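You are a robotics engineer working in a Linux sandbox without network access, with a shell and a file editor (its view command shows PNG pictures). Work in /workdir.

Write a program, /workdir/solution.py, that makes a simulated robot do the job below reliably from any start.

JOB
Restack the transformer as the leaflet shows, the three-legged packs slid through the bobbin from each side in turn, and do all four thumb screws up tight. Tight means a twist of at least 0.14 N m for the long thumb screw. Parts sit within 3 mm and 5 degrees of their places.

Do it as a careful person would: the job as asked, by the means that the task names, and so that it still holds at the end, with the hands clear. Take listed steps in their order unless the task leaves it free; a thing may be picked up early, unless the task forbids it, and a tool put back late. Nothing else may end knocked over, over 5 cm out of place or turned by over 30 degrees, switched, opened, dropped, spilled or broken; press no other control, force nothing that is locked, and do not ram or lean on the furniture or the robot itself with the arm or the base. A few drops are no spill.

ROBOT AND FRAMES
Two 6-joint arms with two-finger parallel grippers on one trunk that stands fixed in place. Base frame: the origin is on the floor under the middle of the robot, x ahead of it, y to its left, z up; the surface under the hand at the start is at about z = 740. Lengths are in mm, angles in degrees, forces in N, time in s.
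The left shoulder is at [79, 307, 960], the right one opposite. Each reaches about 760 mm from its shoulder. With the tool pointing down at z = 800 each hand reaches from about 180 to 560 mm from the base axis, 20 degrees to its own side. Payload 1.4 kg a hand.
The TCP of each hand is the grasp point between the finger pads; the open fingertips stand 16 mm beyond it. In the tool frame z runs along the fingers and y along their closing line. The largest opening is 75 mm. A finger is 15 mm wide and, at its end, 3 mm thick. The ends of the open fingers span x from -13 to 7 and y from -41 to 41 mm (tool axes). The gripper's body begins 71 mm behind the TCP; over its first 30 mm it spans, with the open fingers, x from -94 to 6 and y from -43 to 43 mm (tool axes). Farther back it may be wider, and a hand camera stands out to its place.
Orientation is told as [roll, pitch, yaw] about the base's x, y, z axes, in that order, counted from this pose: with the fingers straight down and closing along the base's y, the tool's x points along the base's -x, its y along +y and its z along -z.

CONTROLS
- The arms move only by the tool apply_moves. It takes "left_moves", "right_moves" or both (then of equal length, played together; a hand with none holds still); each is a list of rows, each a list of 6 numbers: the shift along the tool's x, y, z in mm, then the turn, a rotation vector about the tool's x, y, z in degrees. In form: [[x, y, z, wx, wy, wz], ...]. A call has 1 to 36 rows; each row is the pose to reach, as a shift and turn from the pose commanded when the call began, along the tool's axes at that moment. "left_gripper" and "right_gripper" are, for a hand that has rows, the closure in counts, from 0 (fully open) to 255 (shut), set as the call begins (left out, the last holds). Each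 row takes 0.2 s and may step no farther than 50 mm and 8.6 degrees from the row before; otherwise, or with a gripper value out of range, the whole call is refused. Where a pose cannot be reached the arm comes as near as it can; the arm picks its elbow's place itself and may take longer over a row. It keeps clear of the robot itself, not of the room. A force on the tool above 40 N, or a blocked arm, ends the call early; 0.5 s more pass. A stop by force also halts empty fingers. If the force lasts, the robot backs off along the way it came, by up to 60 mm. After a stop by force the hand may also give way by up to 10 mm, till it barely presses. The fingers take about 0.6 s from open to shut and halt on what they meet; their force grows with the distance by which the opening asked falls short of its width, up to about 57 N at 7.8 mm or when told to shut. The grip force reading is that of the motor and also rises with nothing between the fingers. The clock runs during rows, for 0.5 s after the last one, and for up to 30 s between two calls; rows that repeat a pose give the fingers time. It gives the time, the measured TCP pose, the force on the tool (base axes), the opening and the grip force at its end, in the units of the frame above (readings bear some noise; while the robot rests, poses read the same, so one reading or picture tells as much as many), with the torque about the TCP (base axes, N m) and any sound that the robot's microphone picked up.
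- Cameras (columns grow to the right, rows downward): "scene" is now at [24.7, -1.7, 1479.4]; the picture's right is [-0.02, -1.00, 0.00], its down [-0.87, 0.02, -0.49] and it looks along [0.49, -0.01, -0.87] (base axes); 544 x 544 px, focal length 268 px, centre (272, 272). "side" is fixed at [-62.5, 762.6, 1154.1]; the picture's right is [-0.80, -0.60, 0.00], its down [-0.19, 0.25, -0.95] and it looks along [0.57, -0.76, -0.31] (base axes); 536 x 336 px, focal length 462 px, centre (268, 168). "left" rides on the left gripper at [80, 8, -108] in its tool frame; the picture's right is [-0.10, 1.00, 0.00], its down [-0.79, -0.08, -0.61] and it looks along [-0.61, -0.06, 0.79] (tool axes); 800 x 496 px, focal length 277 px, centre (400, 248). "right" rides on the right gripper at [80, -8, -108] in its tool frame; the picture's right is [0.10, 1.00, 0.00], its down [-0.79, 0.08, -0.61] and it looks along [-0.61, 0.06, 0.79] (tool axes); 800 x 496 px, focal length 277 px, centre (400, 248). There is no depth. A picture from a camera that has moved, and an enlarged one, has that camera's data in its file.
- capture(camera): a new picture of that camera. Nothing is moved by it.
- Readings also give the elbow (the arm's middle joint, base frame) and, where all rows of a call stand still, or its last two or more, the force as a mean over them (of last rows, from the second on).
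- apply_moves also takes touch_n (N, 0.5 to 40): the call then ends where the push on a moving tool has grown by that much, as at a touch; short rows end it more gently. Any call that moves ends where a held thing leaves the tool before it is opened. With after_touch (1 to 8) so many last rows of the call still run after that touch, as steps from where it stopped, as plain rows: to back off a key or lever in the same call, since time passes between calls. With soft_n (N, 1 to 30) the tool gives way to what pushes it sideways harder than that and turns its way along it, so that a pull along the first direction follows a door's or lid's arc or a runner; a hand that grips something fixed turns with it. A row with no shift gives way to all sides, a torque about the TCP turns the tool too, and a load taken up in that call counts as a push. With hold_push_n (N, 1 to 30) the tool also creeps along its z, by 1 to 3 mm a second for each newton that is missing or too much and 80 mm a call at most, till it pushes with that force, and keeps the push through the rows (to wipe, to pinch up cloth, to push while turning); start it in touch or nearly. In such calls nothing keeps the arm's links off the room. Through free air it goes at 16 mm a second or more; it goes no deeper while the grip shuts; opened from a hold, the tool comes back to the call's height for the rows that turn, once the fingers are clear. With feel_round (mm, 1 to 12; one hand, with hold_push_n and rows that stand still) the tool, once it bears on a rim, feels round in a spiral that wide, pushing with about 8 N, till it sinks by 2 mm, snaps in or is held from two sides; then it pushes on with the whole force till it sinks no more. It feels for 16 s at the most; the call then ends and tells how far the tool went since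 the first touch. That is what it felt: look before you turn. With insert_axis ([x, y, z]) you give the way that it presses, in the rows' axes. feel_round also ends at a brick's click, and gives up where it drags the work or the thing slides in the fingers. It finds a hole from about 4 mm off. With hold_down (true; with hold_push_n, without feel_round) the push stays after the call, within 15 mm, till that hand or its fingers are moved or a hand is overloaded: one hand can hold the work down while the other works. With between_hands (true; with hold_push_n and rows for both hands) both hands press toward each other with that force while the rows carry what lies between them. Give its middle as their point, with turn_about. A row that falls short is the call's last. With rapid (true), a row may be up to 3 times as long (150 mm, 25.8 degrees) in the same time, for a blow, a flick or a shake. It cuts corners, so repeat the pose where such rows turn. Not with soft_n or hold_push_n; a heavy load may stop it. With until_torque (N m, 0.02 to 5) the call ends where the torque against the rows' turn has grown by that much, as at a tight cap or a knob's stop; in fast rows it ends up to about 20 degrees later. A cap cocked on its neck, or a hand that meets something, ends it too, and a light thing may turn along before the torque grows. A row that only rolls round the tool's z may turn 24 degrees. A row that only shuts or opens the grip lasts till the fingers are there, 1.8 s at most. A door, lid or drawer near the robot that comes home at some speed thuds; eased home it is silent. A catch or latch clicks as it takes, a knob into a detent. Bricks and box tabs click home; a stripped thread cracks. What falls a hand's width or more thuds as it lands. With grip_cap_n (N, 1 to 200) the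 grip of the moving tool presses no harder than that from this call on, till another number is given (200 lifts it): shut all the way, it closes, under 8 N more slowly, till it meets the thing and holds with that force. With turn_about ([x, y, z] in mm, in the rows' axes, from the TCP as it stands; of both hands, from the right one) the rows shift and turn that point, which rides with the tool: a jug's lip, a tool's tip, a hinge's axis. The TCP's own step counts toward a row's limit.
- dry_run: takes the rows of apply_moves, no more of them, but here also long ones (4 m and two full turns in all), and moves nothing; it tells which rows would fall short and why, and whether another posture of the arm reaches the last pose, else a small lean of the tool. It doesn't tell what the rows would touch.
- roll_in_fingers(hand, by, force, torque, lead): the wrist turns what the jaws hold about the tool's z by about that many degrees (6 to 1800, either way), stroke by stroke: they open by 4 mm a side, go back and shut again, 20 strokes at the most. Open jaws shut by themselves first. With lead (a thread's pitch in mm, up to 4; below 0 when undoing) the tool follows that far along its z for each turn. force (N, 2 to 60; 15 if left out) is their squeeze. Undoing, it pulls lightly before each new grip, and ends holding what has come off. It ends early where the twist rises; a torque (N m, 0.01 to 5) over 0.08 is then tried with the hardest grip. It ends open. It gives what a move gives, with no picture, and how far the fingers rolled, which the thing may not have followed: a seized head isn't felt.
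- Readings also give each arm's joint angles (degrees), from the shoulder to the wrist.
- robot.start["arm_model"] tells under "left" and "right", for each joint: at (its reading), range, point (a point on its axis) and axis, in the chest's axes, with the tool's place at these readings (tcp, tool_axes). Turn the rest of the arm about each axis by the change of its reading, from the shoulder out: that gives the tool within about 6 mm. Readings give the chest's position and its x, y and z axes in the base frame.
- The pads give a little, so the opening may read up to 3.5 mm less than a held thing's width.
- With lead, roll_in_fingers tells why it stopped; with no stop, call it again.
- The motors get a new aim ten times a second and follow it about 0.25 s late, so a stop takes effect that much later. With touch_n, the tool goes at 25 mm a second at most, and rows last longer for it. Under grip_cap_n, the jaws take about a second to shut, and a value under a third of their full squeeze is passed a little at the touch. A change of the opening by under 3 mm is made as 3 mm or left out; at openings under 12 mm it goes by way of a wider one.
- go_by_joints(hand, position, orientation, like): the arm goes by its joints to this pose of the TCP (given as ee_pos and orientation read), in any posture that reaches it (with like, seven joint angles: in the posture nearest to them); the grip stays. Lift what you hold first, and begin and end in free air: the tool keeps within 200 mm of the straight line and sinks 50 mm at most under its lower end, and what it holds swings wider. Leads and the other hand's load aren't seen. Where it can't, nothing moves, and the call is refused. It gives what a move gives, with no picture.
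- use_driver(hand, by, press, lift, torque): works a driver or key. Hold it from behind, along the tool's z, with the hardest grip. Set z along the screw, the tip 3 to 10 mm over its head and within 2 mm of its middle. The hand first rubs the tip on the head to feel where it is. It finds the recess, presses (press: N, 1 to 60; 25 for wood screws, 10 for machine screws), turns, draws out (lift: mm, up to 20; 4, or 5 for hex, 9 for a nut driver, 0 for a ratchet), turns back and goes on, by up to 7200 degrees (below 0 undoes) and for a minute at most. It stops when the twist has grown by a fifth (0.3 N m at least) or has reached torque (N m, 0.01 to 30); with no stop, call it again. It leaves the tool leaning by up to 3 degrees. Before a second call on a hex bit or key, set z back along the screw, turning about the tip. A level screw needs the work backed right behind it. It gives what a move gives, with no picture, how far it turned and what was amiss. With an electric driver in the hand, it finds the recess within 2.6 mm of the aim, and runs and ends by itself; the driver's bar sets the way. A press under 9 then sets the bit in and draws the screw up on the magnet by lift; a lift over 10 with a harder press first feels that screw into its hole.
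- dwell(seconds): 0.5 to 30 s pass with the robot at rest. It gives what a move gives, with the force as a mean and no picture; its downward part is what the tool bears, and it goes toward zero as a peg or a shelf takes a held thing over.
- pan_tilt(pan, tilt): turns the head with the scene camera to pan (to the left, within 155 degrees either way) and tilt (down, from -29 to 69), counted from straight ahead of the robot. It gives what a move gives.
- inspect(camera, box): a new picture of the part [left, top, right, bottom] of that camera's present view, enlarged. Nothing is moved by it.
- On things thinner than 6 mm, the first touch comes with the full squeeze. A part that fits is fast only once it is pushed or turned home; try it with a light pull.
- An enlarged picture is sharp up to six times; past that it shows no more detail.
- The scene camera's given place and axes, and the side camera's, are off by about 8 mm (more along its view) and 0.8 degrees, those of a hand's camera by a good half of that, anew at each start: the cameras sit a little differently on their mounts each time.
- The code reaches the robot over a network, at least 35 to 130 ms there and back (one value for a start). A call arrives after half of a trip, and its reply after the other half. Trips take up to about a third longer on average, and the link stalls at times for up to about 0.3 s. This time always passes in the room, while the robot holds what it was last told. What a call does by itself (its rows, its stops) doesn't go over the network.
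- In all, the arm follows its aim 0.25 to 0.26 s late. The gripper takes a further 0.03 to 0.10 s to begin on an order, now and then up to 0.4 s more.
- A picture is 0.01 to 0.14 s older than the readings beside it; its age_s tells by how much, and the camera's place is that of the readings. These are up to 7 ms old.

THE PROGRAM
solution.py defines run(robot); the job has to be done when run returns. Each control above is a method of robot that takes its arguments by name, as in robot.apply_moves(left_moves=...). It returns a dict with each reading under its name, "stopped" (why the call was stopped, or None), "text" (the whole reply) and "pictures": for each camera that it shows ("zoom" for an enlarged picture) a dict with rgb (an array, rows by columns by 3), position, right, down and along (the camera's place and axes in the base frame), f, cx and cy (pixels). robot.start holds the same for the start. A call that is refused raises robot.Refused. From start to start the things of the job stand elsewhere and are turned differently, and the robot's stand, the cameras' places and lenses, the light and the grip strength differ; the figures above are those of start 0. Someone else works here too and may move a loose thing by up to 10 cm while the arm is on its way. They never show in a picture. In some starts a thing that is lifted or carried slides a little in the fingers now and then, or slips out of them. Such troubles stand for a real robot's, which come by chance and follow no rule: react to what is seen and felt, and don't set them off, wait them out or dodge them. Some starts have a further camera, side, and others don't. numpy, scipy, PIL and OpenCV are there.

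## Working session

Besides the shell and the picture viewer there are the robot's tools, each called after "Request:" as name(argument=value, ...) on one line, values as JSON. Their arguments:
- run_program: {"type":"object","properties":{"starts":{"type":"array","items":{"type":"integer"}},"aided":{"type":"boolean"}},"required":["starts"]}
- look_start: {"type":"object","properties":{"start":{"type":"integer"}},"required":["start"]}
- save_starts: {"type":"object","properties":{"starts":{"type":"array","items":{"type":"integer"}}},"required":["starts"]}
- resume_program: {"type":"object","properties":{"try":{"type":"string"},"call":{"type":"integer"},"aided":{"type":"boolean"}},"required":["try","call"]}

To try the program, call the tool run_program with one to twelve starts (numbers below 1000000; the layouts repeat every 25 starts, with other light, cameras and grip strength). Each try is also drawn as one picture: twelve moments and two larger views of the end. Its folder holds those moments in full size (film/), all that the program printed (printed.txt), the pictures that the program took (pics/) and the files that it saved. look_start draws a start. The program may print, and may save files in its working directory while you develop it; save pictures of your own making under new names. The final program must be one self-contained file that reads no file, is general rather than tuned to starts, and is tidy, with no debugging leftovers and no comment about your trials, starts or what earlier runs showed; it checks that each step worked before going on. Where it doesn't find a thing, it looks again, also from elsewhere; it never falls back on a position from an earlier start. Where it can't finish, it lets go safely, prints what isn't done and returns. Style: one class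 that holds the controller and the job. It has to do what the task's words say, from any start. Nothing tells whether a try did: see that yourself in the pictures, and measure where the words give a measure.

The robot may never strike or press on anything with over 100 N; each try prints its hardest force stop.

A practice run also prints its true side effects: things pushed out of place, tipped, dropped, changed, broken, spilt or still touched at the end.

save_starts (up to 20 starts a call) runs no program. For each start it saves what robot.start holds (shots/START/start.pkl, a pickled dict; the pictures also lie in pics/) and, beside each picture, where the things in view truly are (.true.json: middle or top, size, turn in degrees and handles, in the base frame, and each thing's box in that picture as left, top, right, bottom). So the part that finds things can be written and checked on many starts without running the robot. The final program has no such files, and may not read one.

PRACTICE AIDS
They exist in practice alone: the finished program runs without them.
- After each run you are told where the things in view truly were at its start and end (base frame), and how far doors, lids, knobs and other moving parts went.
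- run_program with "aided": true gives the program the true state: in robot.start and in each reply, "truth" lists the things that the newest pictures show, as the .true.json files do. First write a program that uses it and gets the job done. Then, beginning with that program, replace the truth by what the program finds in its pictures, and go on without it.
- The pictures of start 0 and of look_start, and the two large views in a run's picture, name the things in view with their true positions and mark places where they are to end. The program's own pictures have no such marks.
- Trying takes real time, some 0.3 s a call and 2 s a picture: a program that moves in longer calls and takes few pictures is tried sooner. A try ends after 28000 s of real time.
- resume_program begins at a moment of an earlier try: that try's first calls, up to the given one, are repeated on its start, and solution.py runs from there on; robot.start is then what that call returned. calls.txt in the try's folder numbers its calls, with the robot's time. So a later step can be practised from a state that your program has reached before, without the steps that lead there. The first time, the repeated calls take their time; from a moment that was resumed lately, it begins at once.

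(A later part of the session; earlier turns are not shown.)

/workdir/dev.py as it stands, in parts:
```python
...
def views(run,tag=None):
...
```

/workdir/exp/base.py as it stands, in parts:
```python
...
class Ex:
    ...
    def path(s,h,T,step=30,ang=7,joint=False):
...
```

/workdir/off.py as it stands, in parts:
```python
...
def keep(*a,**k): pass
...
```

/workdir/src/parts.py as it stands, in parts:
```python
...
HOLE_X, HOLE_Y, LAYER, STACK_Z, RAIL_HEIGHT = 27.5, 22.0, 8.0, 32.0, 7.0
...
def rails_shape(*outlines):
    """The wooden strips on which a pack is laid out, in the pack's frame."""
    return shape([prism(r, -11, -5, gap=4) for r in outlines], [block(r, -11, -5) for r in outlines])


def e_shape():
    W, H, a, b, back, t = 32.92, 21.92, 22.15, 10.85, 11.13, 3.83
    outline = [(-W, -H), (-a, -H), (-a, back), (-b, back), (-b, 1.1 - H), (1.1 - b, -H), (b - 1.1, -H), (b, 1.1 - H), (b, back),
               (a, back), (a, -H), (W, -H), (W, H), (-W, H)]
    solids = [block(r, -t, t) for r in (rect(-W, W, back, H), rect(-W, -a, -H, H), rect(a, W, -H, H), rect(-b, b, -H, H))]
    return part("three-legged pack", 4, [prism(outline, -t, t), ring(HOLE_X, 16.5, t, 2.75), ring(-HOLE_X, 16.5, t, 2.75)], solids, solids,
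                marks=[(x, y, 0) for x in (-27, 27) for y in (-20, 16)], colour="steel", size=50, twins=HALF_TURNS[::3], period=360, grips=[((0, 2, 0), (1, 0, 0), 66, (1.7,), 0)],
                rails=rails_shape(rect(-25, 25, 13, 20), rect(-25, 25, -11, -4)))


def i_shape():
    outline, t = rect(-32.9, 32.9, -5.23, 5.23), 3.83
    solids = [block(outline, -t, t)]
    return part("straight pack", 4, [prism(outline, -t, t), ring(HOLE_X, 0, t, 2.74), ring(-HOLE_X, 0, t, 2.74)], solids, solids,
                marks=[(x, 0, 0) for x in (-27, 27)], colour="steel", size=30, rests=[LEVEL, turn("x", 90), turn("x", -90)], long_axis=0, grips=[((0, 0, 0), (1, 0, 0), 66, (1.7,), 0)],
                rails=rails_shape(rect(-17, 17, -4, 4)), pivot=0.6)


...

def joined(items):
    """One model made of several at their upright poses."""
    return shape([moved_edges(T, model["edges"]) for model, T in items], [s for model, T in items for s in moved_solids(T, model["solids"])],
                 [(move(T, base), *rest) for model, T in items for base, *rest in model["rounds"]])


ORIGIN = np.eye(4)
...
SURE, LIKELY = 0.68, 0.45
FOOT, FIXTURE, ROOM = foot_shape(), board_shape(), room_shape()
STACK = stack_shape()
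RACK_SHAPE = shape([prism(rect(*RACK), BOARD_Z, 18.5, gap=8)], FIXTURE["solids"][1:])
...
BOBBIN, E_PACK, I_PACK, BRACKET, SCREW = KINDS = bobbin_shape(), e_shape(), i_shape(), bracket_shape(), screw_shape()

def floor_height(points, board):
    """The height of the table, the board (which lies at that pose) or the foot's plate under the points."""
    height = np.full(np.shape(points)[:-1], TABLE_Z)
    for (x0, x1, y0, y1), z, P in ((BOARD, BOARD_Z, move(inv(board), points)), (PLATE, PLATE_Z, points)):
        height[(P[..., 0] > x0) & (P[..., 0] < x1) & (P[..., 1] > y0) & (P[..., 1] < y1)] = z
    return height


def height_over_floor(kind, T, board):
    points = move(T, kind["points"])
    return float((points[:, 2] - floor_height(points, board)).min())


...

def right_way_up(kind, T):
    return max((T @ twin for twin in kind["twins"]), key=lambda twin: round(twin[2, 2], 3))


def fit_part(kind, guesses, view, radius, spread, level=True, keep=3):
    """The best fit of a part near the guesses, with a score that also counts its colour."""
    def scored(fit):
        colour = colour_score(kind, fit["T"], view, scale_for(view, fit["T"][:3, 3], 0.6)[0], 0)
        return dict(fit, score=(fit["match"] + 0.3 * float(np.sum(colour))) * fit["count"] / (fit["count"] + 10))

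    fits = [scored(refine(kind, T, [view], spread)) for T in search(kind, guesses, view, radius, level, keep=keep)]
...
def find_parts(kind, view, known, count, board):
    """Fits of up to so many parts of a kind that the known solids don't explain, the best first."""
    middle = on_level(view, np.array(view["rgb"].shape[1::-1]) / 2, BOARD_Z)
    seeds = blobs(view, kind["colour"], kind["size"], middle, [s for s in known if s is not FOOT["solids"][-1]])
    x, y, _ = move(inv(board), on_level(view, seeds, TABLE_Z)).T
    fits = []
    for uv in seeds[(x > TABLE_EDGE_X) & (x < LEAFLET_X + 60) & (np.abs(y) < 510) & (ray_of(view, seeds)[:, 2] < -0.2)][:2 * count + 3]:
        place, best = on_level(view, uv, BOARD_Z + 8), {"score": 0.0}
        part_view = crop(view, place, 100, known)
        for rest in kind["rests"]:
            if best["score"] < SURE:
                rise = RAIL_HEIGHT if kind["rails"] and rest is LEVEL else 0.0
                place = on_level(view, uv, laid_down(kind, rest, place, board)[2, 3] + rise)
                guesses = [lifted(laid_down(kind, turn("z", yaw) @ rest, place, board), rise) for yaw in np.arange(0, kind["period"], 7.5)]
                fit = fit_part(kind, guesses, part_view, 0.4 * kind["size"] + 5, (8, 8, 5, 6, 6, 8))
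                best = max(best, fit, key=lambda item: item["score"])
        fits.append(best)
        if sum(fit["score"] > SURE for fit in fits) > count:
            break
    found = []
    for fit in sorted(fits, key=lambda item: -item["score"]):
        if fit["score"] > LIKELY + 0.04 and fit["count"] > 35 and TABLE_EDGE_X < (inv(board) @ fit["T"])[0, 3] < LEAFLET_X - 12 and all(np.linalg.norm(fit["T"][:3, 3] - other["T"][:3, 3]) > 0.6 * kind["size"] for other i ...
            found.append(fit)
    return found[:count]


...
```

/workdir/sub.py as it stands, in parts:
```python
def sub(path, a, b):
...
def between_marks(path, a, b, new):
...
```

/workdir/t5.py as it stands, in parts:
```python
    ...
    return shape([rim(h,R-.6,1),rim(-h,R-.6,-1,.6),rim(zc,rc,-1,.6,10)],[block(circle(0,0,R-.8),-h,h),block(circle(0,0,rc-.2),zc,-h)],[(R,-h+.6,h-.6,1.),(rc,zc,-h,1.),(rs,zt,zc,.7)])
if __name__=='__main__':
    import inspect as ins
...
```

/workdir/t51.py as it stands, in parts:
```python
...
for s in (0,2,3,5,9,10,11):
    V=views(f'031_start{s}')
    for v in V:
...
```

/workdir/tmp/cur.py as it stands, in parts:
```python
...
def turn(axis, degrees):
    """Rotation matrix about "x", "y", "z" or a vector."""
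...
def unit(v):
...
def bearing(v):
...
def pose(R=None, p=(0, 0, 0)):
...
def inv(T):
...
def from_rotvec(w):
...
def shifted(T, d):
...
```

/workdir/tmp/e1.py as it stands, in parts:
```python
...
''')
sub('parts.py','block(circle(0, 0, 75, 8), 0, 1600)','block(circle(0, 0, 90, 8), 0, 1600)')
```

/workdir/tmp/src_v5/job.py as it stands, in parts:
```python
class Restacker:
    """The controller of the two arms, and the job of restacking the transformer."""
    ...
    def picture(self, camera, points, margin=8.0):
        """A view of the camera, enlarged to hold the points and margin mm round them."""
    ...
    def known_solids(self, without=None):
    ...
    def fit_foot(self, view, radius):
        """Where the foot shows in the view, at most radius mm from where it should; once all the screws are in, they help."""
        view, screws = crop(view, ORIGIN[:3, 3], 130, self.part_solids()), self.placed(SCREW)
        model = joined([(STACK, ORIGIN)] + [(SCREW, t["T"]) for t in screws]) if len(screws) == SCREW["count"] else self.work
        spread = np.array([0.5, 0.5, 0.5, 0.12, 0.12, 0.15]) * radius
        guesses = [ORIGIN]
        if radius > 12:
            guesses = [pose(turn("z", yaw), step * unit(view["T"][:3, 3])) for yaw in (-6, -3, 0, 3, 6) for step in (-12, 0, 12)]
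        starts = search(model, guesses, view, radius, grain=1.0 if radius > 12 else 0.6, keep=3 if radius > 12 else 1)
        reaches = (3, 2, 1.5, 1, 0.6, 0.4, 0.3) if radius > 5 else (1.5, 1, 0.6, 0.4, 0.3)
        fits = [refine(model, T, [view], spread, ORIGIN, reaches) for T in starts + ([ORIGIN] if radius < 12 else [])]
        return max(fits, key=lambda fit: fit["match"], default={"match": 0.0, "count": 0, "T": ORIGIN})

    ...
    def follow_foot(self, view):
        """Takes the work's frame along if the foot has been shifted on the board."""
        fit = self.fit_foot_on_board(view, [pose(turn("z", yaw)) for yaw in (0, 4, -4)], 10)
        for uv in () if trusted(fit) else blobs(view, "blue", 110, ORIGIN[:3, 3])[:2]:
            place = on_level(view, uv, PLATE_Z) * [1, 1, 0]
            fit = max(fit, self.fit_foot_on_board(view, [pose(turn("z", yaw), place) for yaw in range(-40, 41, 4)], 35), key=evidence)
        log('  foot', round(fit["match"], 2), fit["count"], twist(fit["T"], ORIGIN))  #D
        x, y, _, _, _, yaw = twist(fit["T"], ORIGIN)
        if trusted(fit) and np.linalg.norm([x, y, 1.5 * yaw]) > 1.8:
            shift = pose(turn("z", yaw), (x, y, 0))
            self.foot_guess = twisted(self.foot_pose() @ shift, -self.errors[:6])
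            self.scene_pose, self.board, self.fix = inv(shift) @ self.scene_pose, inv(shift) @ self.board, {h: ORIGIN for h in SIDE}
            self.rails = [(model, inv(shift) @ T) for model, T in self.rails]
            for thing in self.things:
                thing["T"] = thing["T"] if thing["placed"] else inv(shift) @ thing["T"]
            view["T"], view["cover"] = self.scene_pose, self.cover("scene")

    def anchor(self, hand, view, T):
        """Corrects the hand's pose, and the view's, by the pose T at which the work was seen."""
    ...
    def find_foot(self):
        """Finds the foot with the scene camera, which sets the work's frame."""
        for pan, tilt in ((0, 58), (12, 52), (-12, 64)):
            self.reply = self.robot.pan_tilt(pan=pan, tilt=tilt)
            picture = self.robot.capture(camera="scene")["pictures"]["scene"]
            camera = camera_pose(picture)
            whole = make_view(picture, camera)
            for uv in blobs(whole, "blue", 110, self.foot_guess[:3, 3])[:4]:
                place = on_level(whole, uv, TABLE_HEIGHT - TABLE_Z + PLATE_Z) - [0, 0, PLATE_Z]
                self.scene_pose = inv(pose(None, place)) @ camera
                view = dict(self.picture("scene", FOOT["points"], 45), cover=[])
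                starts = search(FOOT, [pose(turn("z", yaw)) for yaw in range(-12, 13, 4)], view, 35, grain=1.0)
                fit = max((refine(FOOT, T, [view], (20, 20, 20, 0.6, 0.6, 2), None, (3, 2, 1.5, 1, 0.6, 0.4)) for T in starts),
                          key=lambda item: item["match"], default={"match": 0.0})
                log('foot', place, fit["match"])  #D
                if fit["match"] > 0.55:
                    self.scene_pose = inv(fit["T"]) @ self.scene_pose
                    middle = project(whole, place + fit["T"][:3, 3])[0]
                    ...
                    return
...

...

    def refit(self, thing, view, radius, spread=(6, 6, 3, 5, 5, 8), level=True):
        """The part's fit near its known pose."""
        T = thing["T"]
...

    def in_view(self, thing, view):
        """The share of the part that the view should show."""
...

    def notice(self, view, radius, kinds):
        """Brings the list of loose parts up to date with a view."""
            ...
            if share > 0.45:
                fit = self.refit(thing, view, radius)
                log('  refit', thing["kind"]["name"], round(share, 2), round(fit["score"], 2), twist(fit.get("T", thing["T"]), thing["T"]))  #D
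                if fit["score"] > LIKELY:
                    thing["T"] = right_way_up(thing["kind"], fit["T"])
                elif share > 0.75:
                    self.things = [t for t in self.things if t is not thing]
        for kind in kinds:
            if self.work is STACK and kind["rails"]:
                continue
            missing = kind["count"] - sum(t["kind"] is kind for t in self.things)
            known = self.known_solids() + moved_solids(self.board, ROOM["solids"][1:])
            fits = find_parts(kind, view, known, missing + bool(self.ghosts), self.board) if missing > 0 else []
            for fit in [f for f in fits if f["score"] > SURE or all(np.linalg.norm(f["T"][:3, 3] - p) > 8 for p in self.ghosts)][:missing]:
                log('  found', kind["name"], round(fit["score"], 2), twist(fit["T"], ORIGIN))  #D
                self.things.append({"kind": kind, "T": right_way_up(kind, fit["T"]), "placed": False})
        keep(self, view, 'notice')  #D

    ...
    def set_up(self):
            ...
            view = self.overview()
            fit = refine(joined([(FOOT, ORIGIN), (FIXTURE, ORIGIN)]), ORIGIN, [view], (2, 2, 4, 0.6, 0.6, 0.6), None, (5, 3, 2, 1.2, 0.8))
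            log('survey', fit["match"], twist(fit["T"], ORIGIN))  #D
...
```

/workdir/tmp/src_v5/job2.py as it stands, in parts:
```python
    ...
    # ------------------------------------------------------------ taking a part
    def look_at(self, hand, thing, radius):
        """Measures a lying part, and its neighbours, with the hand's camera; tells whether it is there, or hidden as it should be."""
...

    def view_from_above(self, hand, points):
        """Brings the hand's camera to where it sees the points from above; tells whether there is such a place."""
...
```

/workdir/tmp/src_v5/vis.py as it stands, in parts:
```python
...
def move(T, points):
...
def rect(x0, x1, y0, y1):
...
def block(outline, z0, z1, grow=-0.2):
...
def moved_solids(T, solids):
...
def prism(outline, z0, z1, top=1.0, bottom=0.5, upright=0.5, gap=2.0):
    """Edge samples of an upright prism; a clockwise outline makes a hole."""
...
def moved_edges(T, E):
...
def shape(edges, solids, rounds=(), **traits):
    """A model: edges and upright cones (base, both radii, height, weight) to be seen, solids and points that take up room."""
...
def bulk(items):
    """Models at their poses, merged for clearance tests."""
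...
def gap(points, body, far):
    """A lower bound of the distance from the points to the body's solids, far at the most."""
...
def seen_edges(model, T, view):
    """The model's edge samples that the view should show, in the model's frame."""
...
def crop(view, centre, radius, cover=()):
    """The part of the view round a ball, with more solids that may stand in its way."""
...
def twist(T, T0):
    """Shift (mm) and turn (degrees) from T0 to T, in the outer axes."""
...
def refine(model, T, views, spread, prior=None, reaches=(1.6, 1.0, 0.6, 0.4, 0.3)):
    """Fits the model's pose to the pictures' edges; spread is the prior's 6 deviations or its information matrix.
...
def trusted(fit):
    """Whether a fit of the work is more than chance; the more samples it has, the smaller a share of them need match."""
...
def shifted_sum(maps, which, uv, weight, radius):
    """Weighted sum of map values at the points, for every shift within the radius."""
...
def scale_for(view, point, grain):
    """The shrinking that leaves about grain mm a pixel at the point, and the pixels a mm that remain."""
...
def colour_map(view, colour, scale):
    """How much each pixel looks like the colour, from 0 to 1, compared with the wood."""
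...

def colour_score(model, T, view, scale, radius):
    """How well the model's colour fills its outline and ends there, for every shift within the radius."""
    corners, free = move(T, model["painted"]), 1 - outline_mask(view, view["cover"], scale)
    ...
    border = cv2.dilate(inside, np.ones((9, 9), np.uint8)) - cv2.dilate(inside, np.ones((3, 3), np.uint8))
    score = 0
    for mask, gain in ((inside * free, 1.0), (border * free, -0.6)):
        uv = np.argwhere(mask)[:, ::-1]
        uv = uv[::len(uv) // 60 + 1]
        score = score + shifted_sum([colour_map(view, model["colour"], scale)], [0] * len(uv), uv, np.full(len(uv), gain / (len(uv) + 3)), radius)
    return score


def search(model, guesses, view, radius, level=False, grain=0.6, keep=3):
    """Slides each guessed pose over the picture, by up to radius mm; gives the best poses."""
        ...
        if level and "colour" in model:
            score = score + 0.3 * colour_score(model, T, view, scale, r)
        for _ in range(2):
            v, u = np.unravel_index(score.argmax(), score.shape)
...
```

View /workdir/tmp/a.png

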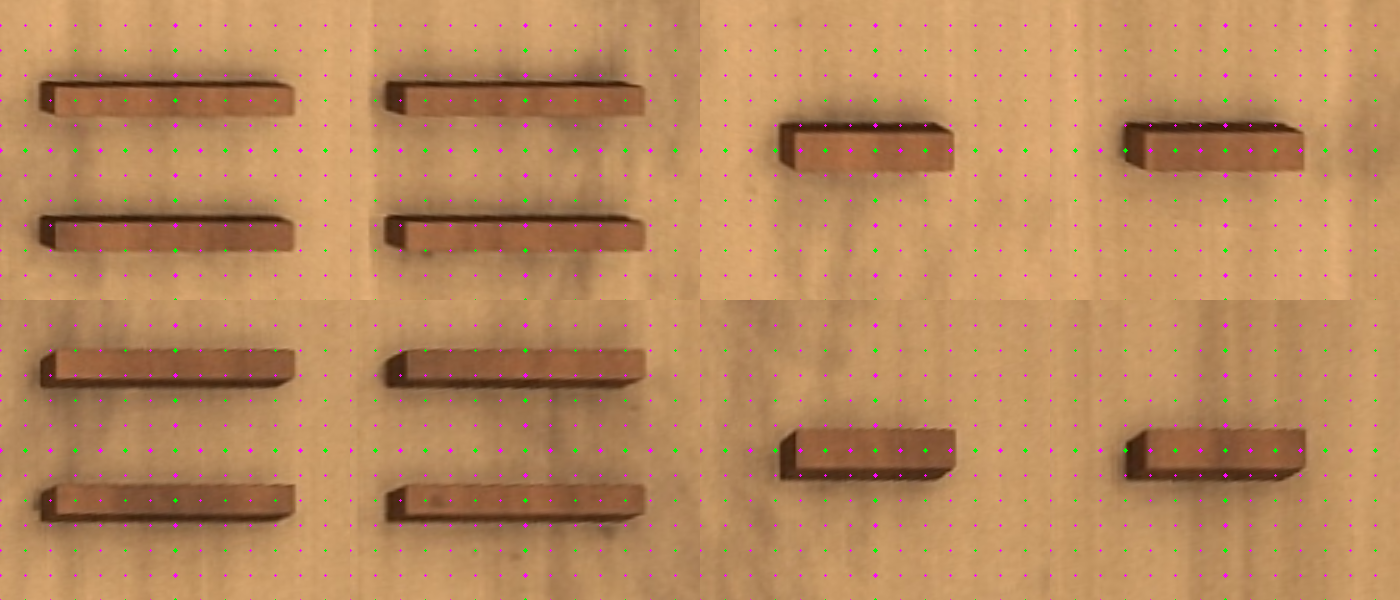

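```bash
cd /workdir && cat > tmp/e2.py <<'EOF'
import sys; sys.path.insert(0,'/workdir')
from sub import *
# rails
sub('parts.py','''    return shape([prism(r, -11, -5, gap=4) for r in outlines], [block(r, -11, -5) for r in outlines])''',
'''    return shape([prism(r, -11, -4, 1, 0.3, 0.5, 2.5) for r in outlines], [block(r, -11, -4.4) for r in outlines])''')
sub('parts.py','rails_shape(rect(-25, 25, 13, 20), rect(-25, 25, -11, -4))','rails_shape(rect(-24, 24, 13, 19), rect(-24, 24, -13.5, -7.5))')
sub('parts.py','rails_shape(rect(-17, 17, -4, 4))','rails_shape(rect(-16, 16, -4, 4))')
sub('parts.py','''        height[(P[..., 0] > x0) & (P[..., 0] < x1) & (P[..., 1] > y0) & (P[..., 1] < y1)] = z
    return height


def height_over_floor(kind, T, board):
    points = move(T, kind["points"])
    return float((points[:, 2] - floor_height(points, board)).min())
''','''        height[(P[..., 0] > x0 + inset) & (P[..., 0] < x1 - inset) & (P[..., 1] > y0 + inset) & (P[..., 1] < y1 - inset)] = z
    return height


def settled(kind, T, eye, board):
    """A part's seen pose, right way up and moved along the line of sight till it rests on its floor or its rails."""
    T = max((T @ twin for twin in kind["twins"]), key=lambda twin: round(twin[2, 2], 3))
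    floors = floor_height(move(T, kind["points"]), board, 1.5)
    if kind["rails"] and T[2, 2] > 0.98 and np.ptp(floors) == 0:
        T = pose(turn("z", bearing(T[:3, 0])), T[:3, 3])
    height = (move(T, kind["points"])[:, 2] - floors).min()
    height -= RAIL_HEIGHT if kind["rails"] and height > RAIL_HEIGHT / 2 else 0
    ray = unit(T[:3, 3] - eye)
    return shifted(T, ray * height / max(-ray[2], 0.5)) if abs(height) < 6 else T
''')
sub('parts.py','def floor_height(points, board):','def floor_height(points, board, inset=0.0):')
sub('parts.py','''def right_way_up(kind, T):
    return max((T @ twin for twin in kind["twins"]), key=lambda twin: round(twin[2, 2], 3))


''','')
sub('parts.py','''        colour = colour_score(kind, fit["T"], view, scale_for(view, fit["T"][:3, 3], 0.6)[0], 0)
        return dict(fit, score=(fit["match"] + 0.3 * float(np.sum(colour))) * fit["count"] / (fit["count"] + 10))
''','''        inside, border = np.ravel(colour_shares(kind, fit["T"], view, scale_for(view, fit["T"][:3, 3], 0.6)[0], 0))
        score = (fit["match"] + 0.3 * (inside - 0.6 * border)) * fit["count"] / (fit["count"] + 10)
        return dict(fit, score=score * min(1.0, 0.3 + 1.8 * inside))
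''')
sub('vis.py','''def colour_score(model, T, view, scale, radius):
    """How well the model's colour fills its outline and ends there, for every shift within the radius."""''','''def colour_shares(model, T, view, scale, radius):
    """How much of the model's colour there is inside its outline and round that, for every shift within the radius."""''')
sub('vis.py','''    score = 0
    for mask, gain in ((inside * free, 1.0), (border * free, -0.6)):
        uv = np.argwhere(mask)[:, ::-1]
        uv = uv[::len(uv) // 60 + 1]
        score = score + shifted_sum([colour_map(view, model["colour"], scale)], [0] * len(uv), uv, np.full(len(uv), gain / (len(uv) + 3)), radius)
    return score
''','''    shares = []
    for mask in (inside, border):
        uv = np.argwhere(mask * free)[:, ::-1]
        uv = uv[::len(uv) // 60 + 1]
        shares.append(shifted_sum([colour_map(view, model["colour"], scale)], [0] * len(uv), uv, np.full(len(uv), 1 / (len(uv) + 3)), radius))
    return shares
''')
sub('vis.py','''            score = score + 0.3 * colour_score(model, T, view, scale, r)
''','''            inside, border = colour_shares(model, T, view, scale, r)
            score = score + 0.3 * (inside - 0.6 * border)
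''')
sub('parts.py','''def joined(items):
    """One model made of several at their upright poses."""
    return shape([moved_edges(T, model["edges"]) for model, T in items], [s for model, T in items for s in moved_solids(T, model["solids"])],
                 [(move(T, base), *rest) for model, T in items for base, *rest in model["rounds"]])
''','''def joined(items, view, frame):
    """One model, with its origin at the frame, of all that the view should show of several models at their poses."""
    edges = [moved_edges(inv(frame) @ T, seen_edges(model, T, view)) for model, T in items]
    return {"edges": np.vstack(edges), "rounds": [], "solids": [s for model, T in items for s in moved_solids(inv(frame) @ T, model["solids"])]}
''')
sub('parts.py','''            found.append(fit)
    return found[:count]''','''            found.append(fit)
    return found''')
sub('parts.py','''    """Fits of up to so many parts of a kind that the known solids don't explain, the best first."""''','''    """Fits of parts of a kind that the known solids don't explain, the best first; count tells how many are missing."""''')
sub('parts.py','[:2 * count + 3]','[:2 * count + 5]')
sub('job.py','''joined([(STACK, ORIGIN)] + [(SCREW, t["T"]) for t in screws])''','''joined([(STACK, ORIGIN)] + [(SCREW, t["T"]) for t in screws], view, ORIGIN)''')
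sub('job.py','''joined([(FOOT, ORIGIN), (FIXTURE, ORIGIN)])''','''joined([(FOOT, ORIGIN), (FIXTURE, ORIGIN)], view, ORIGIN)''')
# find_foot
sub('job.py','''FOOT["points"], 45), cover=[])''','''FOOT["points"], 75), cover=[])''')
sub('job.py','''range(-12, 13, 4)], view, 35, grain=1.0)''','''range(-12, 13, 4)], view, 70, grain=1.2, keep=4)''')
sub('job.py','''range(-40, 41, 4)], 35), key=evidence)''','''range(-40, 41, 4)], 65), key=evidence)''')
between_marks('job.py','    def refit(self','    def in_view(','''    def refit(self, thing, view, radius):
        """Measures a loose part near its known pose; gives the fit's score."""
        kind, T = thing["kind"], thing["T"]
        guesses = [pose(turn("z", yaw) @ T[:3, :3], T[:3, 3]) for yaw in ((-7, -3, 0, 3, 7) if radius > 6 else (-2.5, 0, 2.5))]
        tilt = 0.5 if kind["rails"] and T[2, 2] == 1 else 5.0
        fit = fit_part(kind, guesses, crop(view, T[:3, 3], 75 + radius, self.known_solids(thing)), radius, (4, 4, 1.5, tilt, tilt, 8), keep=3)
        log('  refit', kind["name"], round(fit["score"], 2), fit["count"], twist(fit.get("T", T), T))  #D
        return fit["score"], settled(kind, fit.get("T", T), view["T"][:3, 3], self.board)

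''')
sub('job.py','''"""Measures a loose part near its known pose; gives the fit's score."""''','''"""The score and the pose of a loose part's fit near its known pose."""''')
between_marks('job.py','''                fit = self.refit(thing, view, radius)
                log('  refit', thing''','''                elif share > 0.75:''','''                score, T = self.refit(thing, view, radius)
                if score > LIKELY:
                    thing["T"] = T
''')
between_marks('job.py','''        for kind in kinds:
            if self.work is STACK and kind''','''        keep(self, view, 'notice')''','''        for kind in kinds:
            known = self.known_solids() + moved_solids(self.board, ROOM["solids"][1:])
            for fit in find_parts(kind, view, known, self.missing(kind), self.board) if self.missing(kind) else ():
                T = settled(kind, fit["T"], view["T"][:3, 3], self.board)
                doubt = sum(np.linalg.norm(T[:3, 3] - place) < 15 for place in self.ghosts)
                overlap = -gap(move(T, kind["points"]), bulk([(self.work, ORIGIN), (RACK_SHAPE, self.board)] + self.items()), 1)
                log('  found', kind["name"], round(fit["score"], 2), twist(T, ORIGIN), doubt, round(overlap, 1), self.missing(kind))  #D
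                if self.missing(kind) and fit["score"] - 0.15 * doubt > LIKELY and overlap < 2.5:
                    self.things.append({"kind": kind, "T": T, "placed": False})
''')
sub('job.py','''    def notice(self, view, radius, kinds):''','''    def missing(self, kind):
        return 0 if self.work is STACK and kind["rails"] else kind["count"] - sum(t["kind"] is kind for t in self.things)

    def notice(self, view, radius, kinds):''')
between_marks('job2.py','    def look_at(self','    def view_from_above','''    def sight_board(self, hand, view, place, radius):
        """Corrects the hand's pose by all that should show round a place on the board."""
        frame = pose(None, place)
        items = [(self.work, ORIGIN), (FIXTURE, self.board)] + [(m, T) for m, T in self.rails + self.items(self.held) if np.linalg.norm(T[:3, 3] - place) < 220]
        model, spread = joined(items, view, frame), np.array([0.35, 0.35, 0.3, 0.04, 0.04, 0.05]) * radius
        starts = [frame] + search(model, [shifted(frame, k * radius * unit(view["T"][:3, 3] - place)) for k in (-0.3, 0, 0.3)], view, radius, keep=3)
        fit = max((refine(model, T, [view], spread, frame, (2.5, 1.6, 1.2, 0.8)) for T in starts), key=evidence)
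        log('  board', round(fit["match"], 2), fit["count"], twist(fit["T"], frame))  #D
        if trusted(fit):
            self.anchor(hand, view, fit["T"] @ inv(frame))

    def look_at(self, hand, thing, radius):
        """Measures a lying part, and its neighbours, with the hand's camera; tells whether it is there, or hidden as it should be."""
        view = self.picture(hand, move(thing["T"], thing["kind"]["points"]), 55)
        self.sight_board(hand, view, thing["T"][:3, 3], radius)
        keep(self, view, 'look')  #D
        if self.in_view(thing, view) < 0.3:
            return True
        score, T = self.refit(thing, view, radius)
        if score < (LIKELY if radius > 5 else LIKELY - 0.08):
            return False
        thing["T"] = T
        for other in self.things if radius > 5 else ():
            if other is not thing and not other["placed"] and self.in_view(other, view) > 0.6:
                score, T = self.refit(other, view, 6)
                if score > SURE:
                    other["T"] = T
        return True

''')
EOF
python3 tmp/e2.py && grep -n "right_way_up\|height_over_floor\|colour_score\|joined(" src/*.py | grep -v job0; rm src/job0.py 2>/dev/null; cat > t53.py <<'EOF'
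from off import *
import devtail_stub
EOF
cat > t53.py <<'EOF'
from off import *
FOOTS={0:(510,30),2:(510,30),3:(510,30),7:(510,80),11:(460,-20),1:(410,-70),10:(410,-70),4:(410,30),8:(410,30),6:(410,80),5:(410,130),9:(410,130)}
def fresh(v):
    job=Restacker.__new__(Restacker)
    job.things,job.ghosts,job.rails,job.board,job.work,job.held=[],[],[],ORIGIN,FOOT,None
    return job
if __name__=='__main__':
  out={}
  for s in (0,2,3,5,9,10,11):
    v=views(f'031_start{s}','notice')[0]
    job=fresh(v); L=[]
    def log(*a): L.append(a)
    t0=time.time(); job.notice(v,6,KINDS)
    out[s]=[(KINDS.index(t['kind']) if False else [k is t['kind'] for k in KINDS].index(True),t['T']) for t in job.things]
    print('==',s,'%.0fs'%(time.time()-t0),[job.missing(k) for k in KINDS])
    truth=[(x['name'],np.array(x['centre'])-(FOOTS[s]+(774,))) for x in v['truth']]
    row=[]
    for a in L:
        if a[0]=='  found':
            kept=any(np.allclose(t['T'][:3,3],a[3][:3]) for t in job.things)
            c=a[3][:3]+from_rotvec(a[3][3:])@[0,0,-27*('thumb' in a[1])]
            d=min((c-p for n,p in truth if a[1].split()[0][:5] in n or a[1] in n),key=np.linalg.norm)
            row.append('%s%s %.2f %s'%('' if kept else 'X',a[1][:3],a[2],'(%.1f %.1f %.1f)'%tuple(d) if np.linalg.norm(d)<9 else 'GHOST@%d,%d o%.1f'%(*c[:2],a[5])))
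    print('; '.join(row))
  pickle.dump(out,open('/workdir/tmp/first.pkl','wb'))
EOF
python3 t53.py
```

```text
src/job.py:344:        model = joined([(STACK, ORIGIN)] + [(SCREW, t["T"]) for t in screws], view, ORIGIN) if len(screws) == SCREW["count"] else self.work
src/job.py:508:            fit = refine(joined([(FOOT, ORIGIN), (FIXTURE, ORIGIN)], view, ORIGIN), ORIGIN, [view], (2, 2, 4, 0.6, 0.6, 0.6), None, (5, 3, 2, 1.2, 0.8))
src/job2.py:141:        model, spread = joined(items, view, frame), np.array([0.35, 0.35, 0.3, 0.04, 0.04, 0.05]) * radius
src/parts.py:135:def joined(items, view, frame):
[   1 c   0 t   0 cpu   2]   found bobbin 0.8 [-106.55   38.1     5.62   -0.87   -1.59   75.38] 0 -1 1
[   4 c   0 t   0 cpu   5]   found three-legged pack 0.89 [ -94.91 -165.95  -11.17   -0.     -0.   -179.89] 0 -1 4
[   4 c   0 t   0 cpu   5]   found three-legged pack 0.87 [-94.9  165.89 -11.17   0.     0.    -0.09] 0 -1 3
[   4 c   0 t   0 cpu   5]   found three-legged pack 0.8 [   9.94 -165.75  -11.17   -0.     -0.   -179.8 ] 0 -1 2
[   4 c   0 t   0 cpu   5]   found three-legged pack 0.76 [ 10.13 165.85 -11.17   0.     0.    -0.2 ] 0 -1 1
[   6 c   0 t   0 cpu   7]   found straight pack 0.82 [ 10.37 255.44 -11.17   0.     0.     0.  ] 0 -1 4
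[   6 c   0 t   0 cpu   7]   found straight pack 0.79 [-94.81 255.53 -11.17   0.     0.    -0.3 ] 0 -1 3
[   6 c   0 t   0 cpu   7]   found straight pack 0.78 [   9.95 -255.3   -11.17    0.      0.      0.3 ] 0 -1 2
[   6 c   0 t   0 cpu   7]   found straight pack 0.73 [-22.55 -65.4   -3.79 -87.85   1.16   1.27] 0 -0.3 1
[   6 c   0 t   0 cpu   7]   found straight pack 0.72 [ -95.03 -255.51  -11.17    0.      0.     -0.03] 0 -1 0
[   7 c   0 t   0 cpu   8]   found bracket 0.81 [  -1.87 -378.58  -21.89    0.01   -0.74  111.81] 0 -1 2
[   7 c   0 t   0 cpu   8]   found bracket 0.71 [ 18.27 409.42 -25.83 -11.33   9.97  80.85] 0 -1 1
[  11 c   0 t   0 cpu  11]   found thumb screw 0.64 [ 138.48 -126.41  -11.81   83.59   29.68 -119.3 ] 0 -1 4
[  11 c   0 t   0 cpu  11]   found thumb screw 0.62 [ 123.49  -50.24  -11.93   99.08   14.34 -133.87] 0 -1 3
[  11 c   0 t   0 cpu  11]   found thumb screw 0.56 [  82.17 -226.61  -12.48  -58.5    66.84   66.73] 0 -1 2
== 0 11s [0, 0, 0, 0, 1]

[  12 c   0 t   0 cpu  13]   found bobbin 0.81 [-89.56  85.13   5.01   0.02  -0.16   4.17] 0 -1 1
[  14 c   0 t   0 cpu  15]   found three-legged pack 0.92 [ -94.86 -166.02  -11.17    0.      0.    179.99] 0 -1 4
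[  14 c   0 t   0 cpu  15]   found three-legged pack 0.86 [-94.88 165.88 -11.17   0.     0.    -0.09] 0 -1 3
[  14 c   0 t   0 cpu  15]   found three-legged pack 0.81 [   9.96 -165.69  -11.17   -0.     -0.   -179.87] 0 -1 2
[  14 c   0 t   0 cpu  15]   found three-legged pack 0.8 [ 10.07 165.83 -11.17   0.     0.    -0.15] 0 -1 1
[  17 c   0 t   0 cpu  17]   found straight pack 0.83 [ 10.27 255.45 -11.17   0.     0.    -0.12] 0 -1 4
[  17 c   0 t   0 cpu  17]   found straight pack 0.79 [-94.81 255.52 -11.17   0.     0.    -0.23] 0 -1 3
[  17 c   0 t   0 cpu  17]   found straight pack 0.77 [  10.03 -255.31  -11.17    0.      0.      0.27] 0 -1 2
[  17 c   0 t   0 cpu  17]   found straight pack 0.74 [-17.09 -65.95  -4.65  89.14   0.13  -0.04] 0 -0.2 1
[  17 c   0 t   0 cpu  17]   found straight pack 0.73 [ -94.82 -255.42  -11.17    0.      0.     -0.12] 0 -1 0
[  17 c   0 t   0 cpu  17]   found straight pack 0.6 [  22.28 -278.64  -14.67  -37.46 -103.1   110.93] 0 3.3 0
[  17 c   0 t   0 cpu  18]   found bracket 0.77 [ -74.47  318.03  -21.6    -0.68    1.92 -127.66] 0 -1 2
[  17 c   0 t   0 cpu  18]   found bracket 0.71 [   6.45 -406.64  -26.06    1.73   13.85  -14.28] 0 -1 1
[  20 c   0 t   0 cpu  20]   found thumb screw 0.71 [ -21.77 -274.07  -12.58  -45.5    74.82   51.13] 0 -1 4
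[  20 c   0 t   0 cpu  20]   found thumb screw 0.71 [  40.14 -297.17  -11.58   27.46   78.02  -31.78] 0 -1 3
[  20 c   0 t   0 cpu  20]   found thumb screw 0.67 [-155.02 -330.79  -11.88   41.45   63.22  -57.45] 0 -1 2
[  20 c   0 t   0 cpu  20]   found thumb screw 0.64 [  78.91 -265.73  -12.57  -49.29   73.01   54.87] 0 -1 1
== 2 9s [0, 0, 0, 0, 0]

[  21 c   0 t   0 cpu  22]   found bobbin 0.79 [-104.94   19.02    5.05   -0.28   -0.13   76.67] 0 -1 1
[  23 c   0 t   0 cpu  24]   found three-legged pack 0.85 [ -94.86 -165.95  -11.17   -0.     -0.   -179.92] 0 -1 4
[  23 c   0 t   0 cpu  24]   found three-legged pack 0.85 [-94.89 165.89 -11.17   0.     0.     0.04] 0 -1 3
[  23 c   0 t   0 cpu  24]   found three-legged pack 0.79 [ 10.06 165.84 -11.17   0.     0.    -0.22] 0 -1 2
[  23 c   0 t   0 cpu  24]   found three-legged pack 0.79 [   9.97 -165.76  -11.17   -0.     -0.   -179.99] 0 -1 1
[  26 c   0 t   0 cpu  27]   found straight pack 0.81 [ 10.25 255.44 -11.17   0.     0.     0.05] 0 -1 4
[  26 c   0 t   0 cpu  27]   found straight pack 0.77 [ -95.02 -255.48  -11.17    0.      0.     -0.18] 0 -1 3
[  26 c   0 t   0 cpu  27]   found straight pack 0.74 [  10.21 -255.33  -11.17    0.      0.      0.13] 0 -1 2
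[  26 c   0 t   0 cpu  27]   found straight pack 0.71 [-94.9  255.6  -11.17   0.     0.    -0.01] 0 -1 1
[  26 c   0 t   0 cpu  27]   found straight pack 0.7 [-22.16 -65.62  -4.07 -87.59   0.68   0.95] 0 -0.3 0
[  27 c   0 t   0 cpu  27]   found bracket 0.78 [ -10.91 -366.43  -21.65   -1.16   -0.61   35.18] 0 -1 2
[  27 c   0 t   0 cpu  27]   found bracket 0.72 [-96.14 352.86 -21.27  -0.92  -0.94 -73.08] 0 -1 1
[  29 c   0 t   0 cpu  30]   found thumb screw 0.81 [ -18.04 -201.81  -12.61  -92.49   42.43  102.41] 0 -1 4
[  29 c   0 t   0 cpu  30]   found thumb screw 0.73 [  40.62 -321.43  -12.49   72.16   58.24  -82.3 ] 0 -1 3
[  29 c   0 t   0 cpu  30]   found thumb screw 0.72 [ 159.45 -272.06  -24.41  -51.     88.4    43.95] 0 -1 2
[  29 c   0 t   0 cpu  30]   found thumb screw 0.63 [116.74  29.7  -12.52  62.33  65.38 -70.6 ] 0 -1 1
== 3 9s [0, 0, 0, 0, 0]

[  31 c   0 t   0 cpu  31]   found bobbin 0.79 [ 33.1  108.06   5.01  -0.07  -0.16  89.75] 0 -1 1
[  34 c   0 t   0 cpu  34]   found three-legged pack 0.89 [ -92.43 -166.12  -18.17   -0.     -0.   -179.69] 0 -1 4
[  34 c   0 t   0 cpu  34]   found three-legged pack 0.87 [-94.97 165.68 -11.17   0.     0.     0.03] 0 -1 3
[  34 c   0 t   0 cpu  35]   found three-legged pack 0.85 [   9.91 -165.72  -11.17   -0.     -0.   -179.93] 0 -1 2
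[  34 c   0 t   0 cpu  35]   found three-legged pack 0.76 [ 10.02 165.63 -11.17   0.     0.    -0.09] 0 -1 1
[  35 c   0 t   0 cpu  36]   found straight pack 0.85 [-94.84 255.47 -11.17   0.     0.     0.05] 0 -1 4
[  35 c   0 t   0 cpu  36]   found straight pack 0.82 [ 10.33 255.41 -11.17   0.     0.     0.3 ] 0 -1 3
[  35 c   0 t   0 cpu  36]   found straight pack 0.78 [   9.85 -255.41  -11.17    0.      0.      0.11] 0 -1 2
[  35 c   0 t   0 cpu  36]   found straight pack 0.76 [ -95.07 -255.48  -11.17    0.      0.      0.02] 0 -1 1
[  36 c   0 t   0 cpu  36]   found bracket 0.81 [-110.24 -374.63  -21.87    0.82    0.58  105.29] 0 -1 2
[  36 c   0 t   0 cpu  36]   found bracket 0.79 [ -40.8   426.83  -33.92    0.23   -0.34 -146.19] 0 -1 1
[  39 c   0 t   0 cpu  39]   found thumb screw 0.65 [ 160.98 -201.31  -24.37   45.77   90.98  -39.16] 0 -1 4
[  39 c   0 t   0 cpu  39]   found thumb screw 0.63 [ 165.32 -310.76  -23.63  -32.7    89.33   30.97] 0 -1 3
[  39 c   0 t   0 cpu  39]   found thumb screw 0.6 [ 107.19 -316.19  -11.01  -15.37   79.75   18.14] 0 -1 2
== 5 9s [0, 0, 0, 0, 1]

[  40 c   0 t   0 cpu  41]   found bobbin 1.0 [-101.8     3.04    5.23    0.15   -0.72   29.88] 0 -1 1
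[  43 c   0 t   0 cpu  43]   found three-legged pack 0.87 [   9.93 -165.71  -11.17   -0.     -0.   -179.9 ] 0 -1 4
[  43 c   0 t   0 cpu  43]   found three-legged pack 0.85 [ -94.99 -165.89  -11.17   -0.     -0.   -179.93] 0 -1 3
[  43 c   0 t   0 cpu  43]   found three-legged pack 0.79 [-95.   165.75 -11.17   0.     0.    -0.05] 0 -1 2
[  43 c   0 t   0 cpu  43]   found three-legged pack 0.78 [ 10.03 165.86 -11.17   0.     0.    -0.36] 0 -1 1
[  46 c   0 t   0 cpu  47]   found straight pack 0.84 [ 10.36 255.48 -11.17   0.     0.     0.27] 0 -1 4
[  46 c   0 t   0 cpu  47]   found straight pack 0.82 [-94.79 255.49 -11.17   0.     0.     0.13] 0 -1 3
[  46 c   0 t   0 cpu  47]   found straight pack 0.77 [ -95.06 -255.46  -11.17    0.      0.      0.08] 0 -1 2
[  47 c   0 t   0 cpu  47]   found straight pack 0.77 [   9.91 -255.4   -11.17    0.      0.      0.19] 0 -1 1
[  47 c   0 t   0 cpu  47]   found straight pack 0.73 [36.01  5.9   0.83  0.    0.   90.33] 0 2.1 0
[  47 c   0 t   0 cpu  47]   found straight pack 0.66 [183.9  213.91 -28.35  63.59  73.57  75.69] 0 -1 0
[  47 c   0 t   0 cpu  47]   found straight pack 0.66 [-21.09 -67.29  -4.24 -88.67  -1.03  -1.16] 0 -0.2 0
[  47 c   0 t   0 cpu  47]   found straight pack 0.63 [-49.83 -18.14  -4.92  66.3   66.38  71.07] 0 -0.2 0
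[  47 c   0 t   0 cpu  48]   found bracket 0.82 [ -64.07  367.91  -21.98    0.05   -0.02 -120.03] 0 -1 2
[  47 c   0 t   0 cpu  48]   found bracket 0.75 [  99.21 -387.97  -20.46    4.88  -15.45   55.26] 0 -1 1
[  51 c   0 t   0 cpu  51]   found thumb screw 0.78 [-162.65 -219.83  -12.62 -115.47   10.95  127.41] 0 -1 4
[  51 c   0 t   0 cpu  51]   found thumb screw 0.6 [ -48.1  -324.37  -12.6  -116.      9.24  128.46] 0 -1 3
== 9 12s [0, 0, 0, 0, 2]

[  52 c   0 t   0 cpu  53]   found bobbin 0.82 [ 97.18  19.96   5.11  -0.4   -0.15 102.2 ] 0 -1 1
[  55 c   0 t   0 cpu  56]   found three-legged pack 0.87 [ -94.99 -165.88  -11.17   -0.     -0.   -179.99] 0 -1 4
[  55 c   0 t   0 cpu  56]   found three-legged pack 0.84 [-94.94 165.97 -11.17   0.     0.    -0.08] 0 -1 3
[  55 c   0 t   0 cpu  56]   found three-legged pack 0.8 [   9.9  -165.76  -11.17   -0.     -0.   -179.71] 0 -1 2
[  55 c   0 t   0 cpu  56]   found three-legged pack 0.8 [ 10.03 165.83 -11.17   0.     0.    -0.05] 0 -1 1
[  58 c   0 t   0 cpu  58]   found straight pack 0.81 [ -95.19 -255.59  -11.17    0.      0.      0.15] 0 -1 4
[  58 c   0 t   0 cpu  58]   found straight pack 0.8 [ 10.28 255.47 -11.17   0.     0.    -0.08] 0 -1 3
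[  58 c   0 t   0 cpu  58]   found straight pack 0.76 [  10.   -255.34  -11.17    0.      0.      0.38] 0 -1 2
[  58 c   0 t   0 cpu  58]   found straight pack 0.72 [-94.9  255.58 -11.17   0.     0.    -0.03] 0 -1 1
[  58 c   0 t   0 cpu  58]   found straight pack 0.69 [-20.9  -64.13  -4.66 -88.64   0.07  -0.02] 0 -0.2 0
[  58 c   0 t   0 cpu  58]   found straight pack 0.52 [  82.85 -194.06  -15.3    66.38   63.95   73.29] 0 -1 0
[  59 c   0 t   0 cpu  59]   found bracket 0.8 [  -0.03 -359.41  -21.43   -1.2     0.54    9.6 ] 0 -1 2
[  59 c   0 t   0 cpu  59]   found bracket 0.75 [-99.54 412.53 -23.83 -90.49  -6.72   6.67] 0 -1 1
[  62 c   0 t   0 cpu  63]   found thumb screw 0.66 [ 142.5  -322.57  -12.59   12.46   83.28  -13.6 ] 0 -1 4
[  62 c   0 t   0 cpu  63]   found thumb screw 0.65 [130.71  85.94 -11.83 -92.57  19.03 130.71] 0 -1 3
[  62 c   0 t   0 cpu  63]   found thumb screw 0.54 [  75.74 -219.27  -11.91   68.39   59.66  -79.04] 0 -1 2
== 10 11s [0, 0, 0, 0, 1]

[  63 c   0 t   0 cpu  64]   found bobbin 0.81 [101.08 -22.1    5.19  -0.26  -0.47  36.54] 0 -1 1
[  66 c   0 t   0 cpu  67]   found three-legged pack 0.88 [ -94.98 -165.88  -11.17   -0.     -0.   -179.96] 0 -1 4
[  66 c   0 t   0 cpu  67]   found three-legged pack 0.85 [-94.91 165.95 -11.17   0.     0.    -0.07] 0 -1 3
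[  66 c   0 t   0 cpu  67]   found three-legged pack 0.77 [   9.83 -165.75  -11.17   -0.     -0.   -179.81] 0 -1 2
[  66 c   0 t   0 cpu  67]   found three-legged pack 0.76 [ 10.11 165.84 -11.17   0.     0.    -0.15] 0 -1 1
[  70 c   0 t   0 cpu  71]   found straight pack 0.83 [ 10.34 255.46 -11.17   0.     0.     0.04] 0 -1 4
[  70 c   0 t   0 cpu  71]   found straight pack 0.81 [ -95.21 -255.57  -11.17    0.      0.      0.09] 0 -1 3
[  70 c   0 t   0 cpu  71]   found straight pack 0.74 [-94.87 255.57 -11.17   0.     0.    -0.25] 0 -1 2
[  70 c   0 t   0 cpu  71]   found straight pack 0.72 [34.33  9.06  0.83  0.    0.   90.07] 0 2.8 1
[  70 c   0 t   0 cpu  71]   found straight pack 0.71 [   9.87 -255.32  -11.17    0.      0.      0.48] 0 -1 1
[  70 c   0 t   0 cpu  71]   found straight pack 0.67 [-21.66 -64.6   -4.03 -89.12   1.02   0.9 ] 0 -0.2 0
[  71 c   0 t   0 cpu  72]   found bracket 0.8 [ 103.95 -364.62  -21.83    0.2     0.25  -14.73] 0 -1 2
[  71 c   0 t   0 cpu  72]   found bracket 0.62 [  15.13  383.44  -19.15  -18.76  -15.39 -118.1 ] 0 -1 1
[  75 c   0 t   0 cpu  75]   found thumb screw 0.68 [-181.55 -286.8   -24.2  -111.41   47.41   90.45] 0 -1 4
[  75 c   0 t   0 cpu  75]   found thumb screw 0.65 [ -21.01 -335.57  -11.83   63.     63.14  -72.95] 0 -1 3
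[  75 c   0 t   0 cpu  75]   found thumb screw 0.6 [ 161.3  -157.47  -24.65   67.91   63.98  -74.67] 0 -1 2
[  75 c   0 t   0 cpu  75]   found thumb screw 0.54 [  84.52 -189.26  -12.56  -48.79   73.07   54.52] 0 -0.7 1
== 11 13s [0, 0, 0, 0, 0]
```

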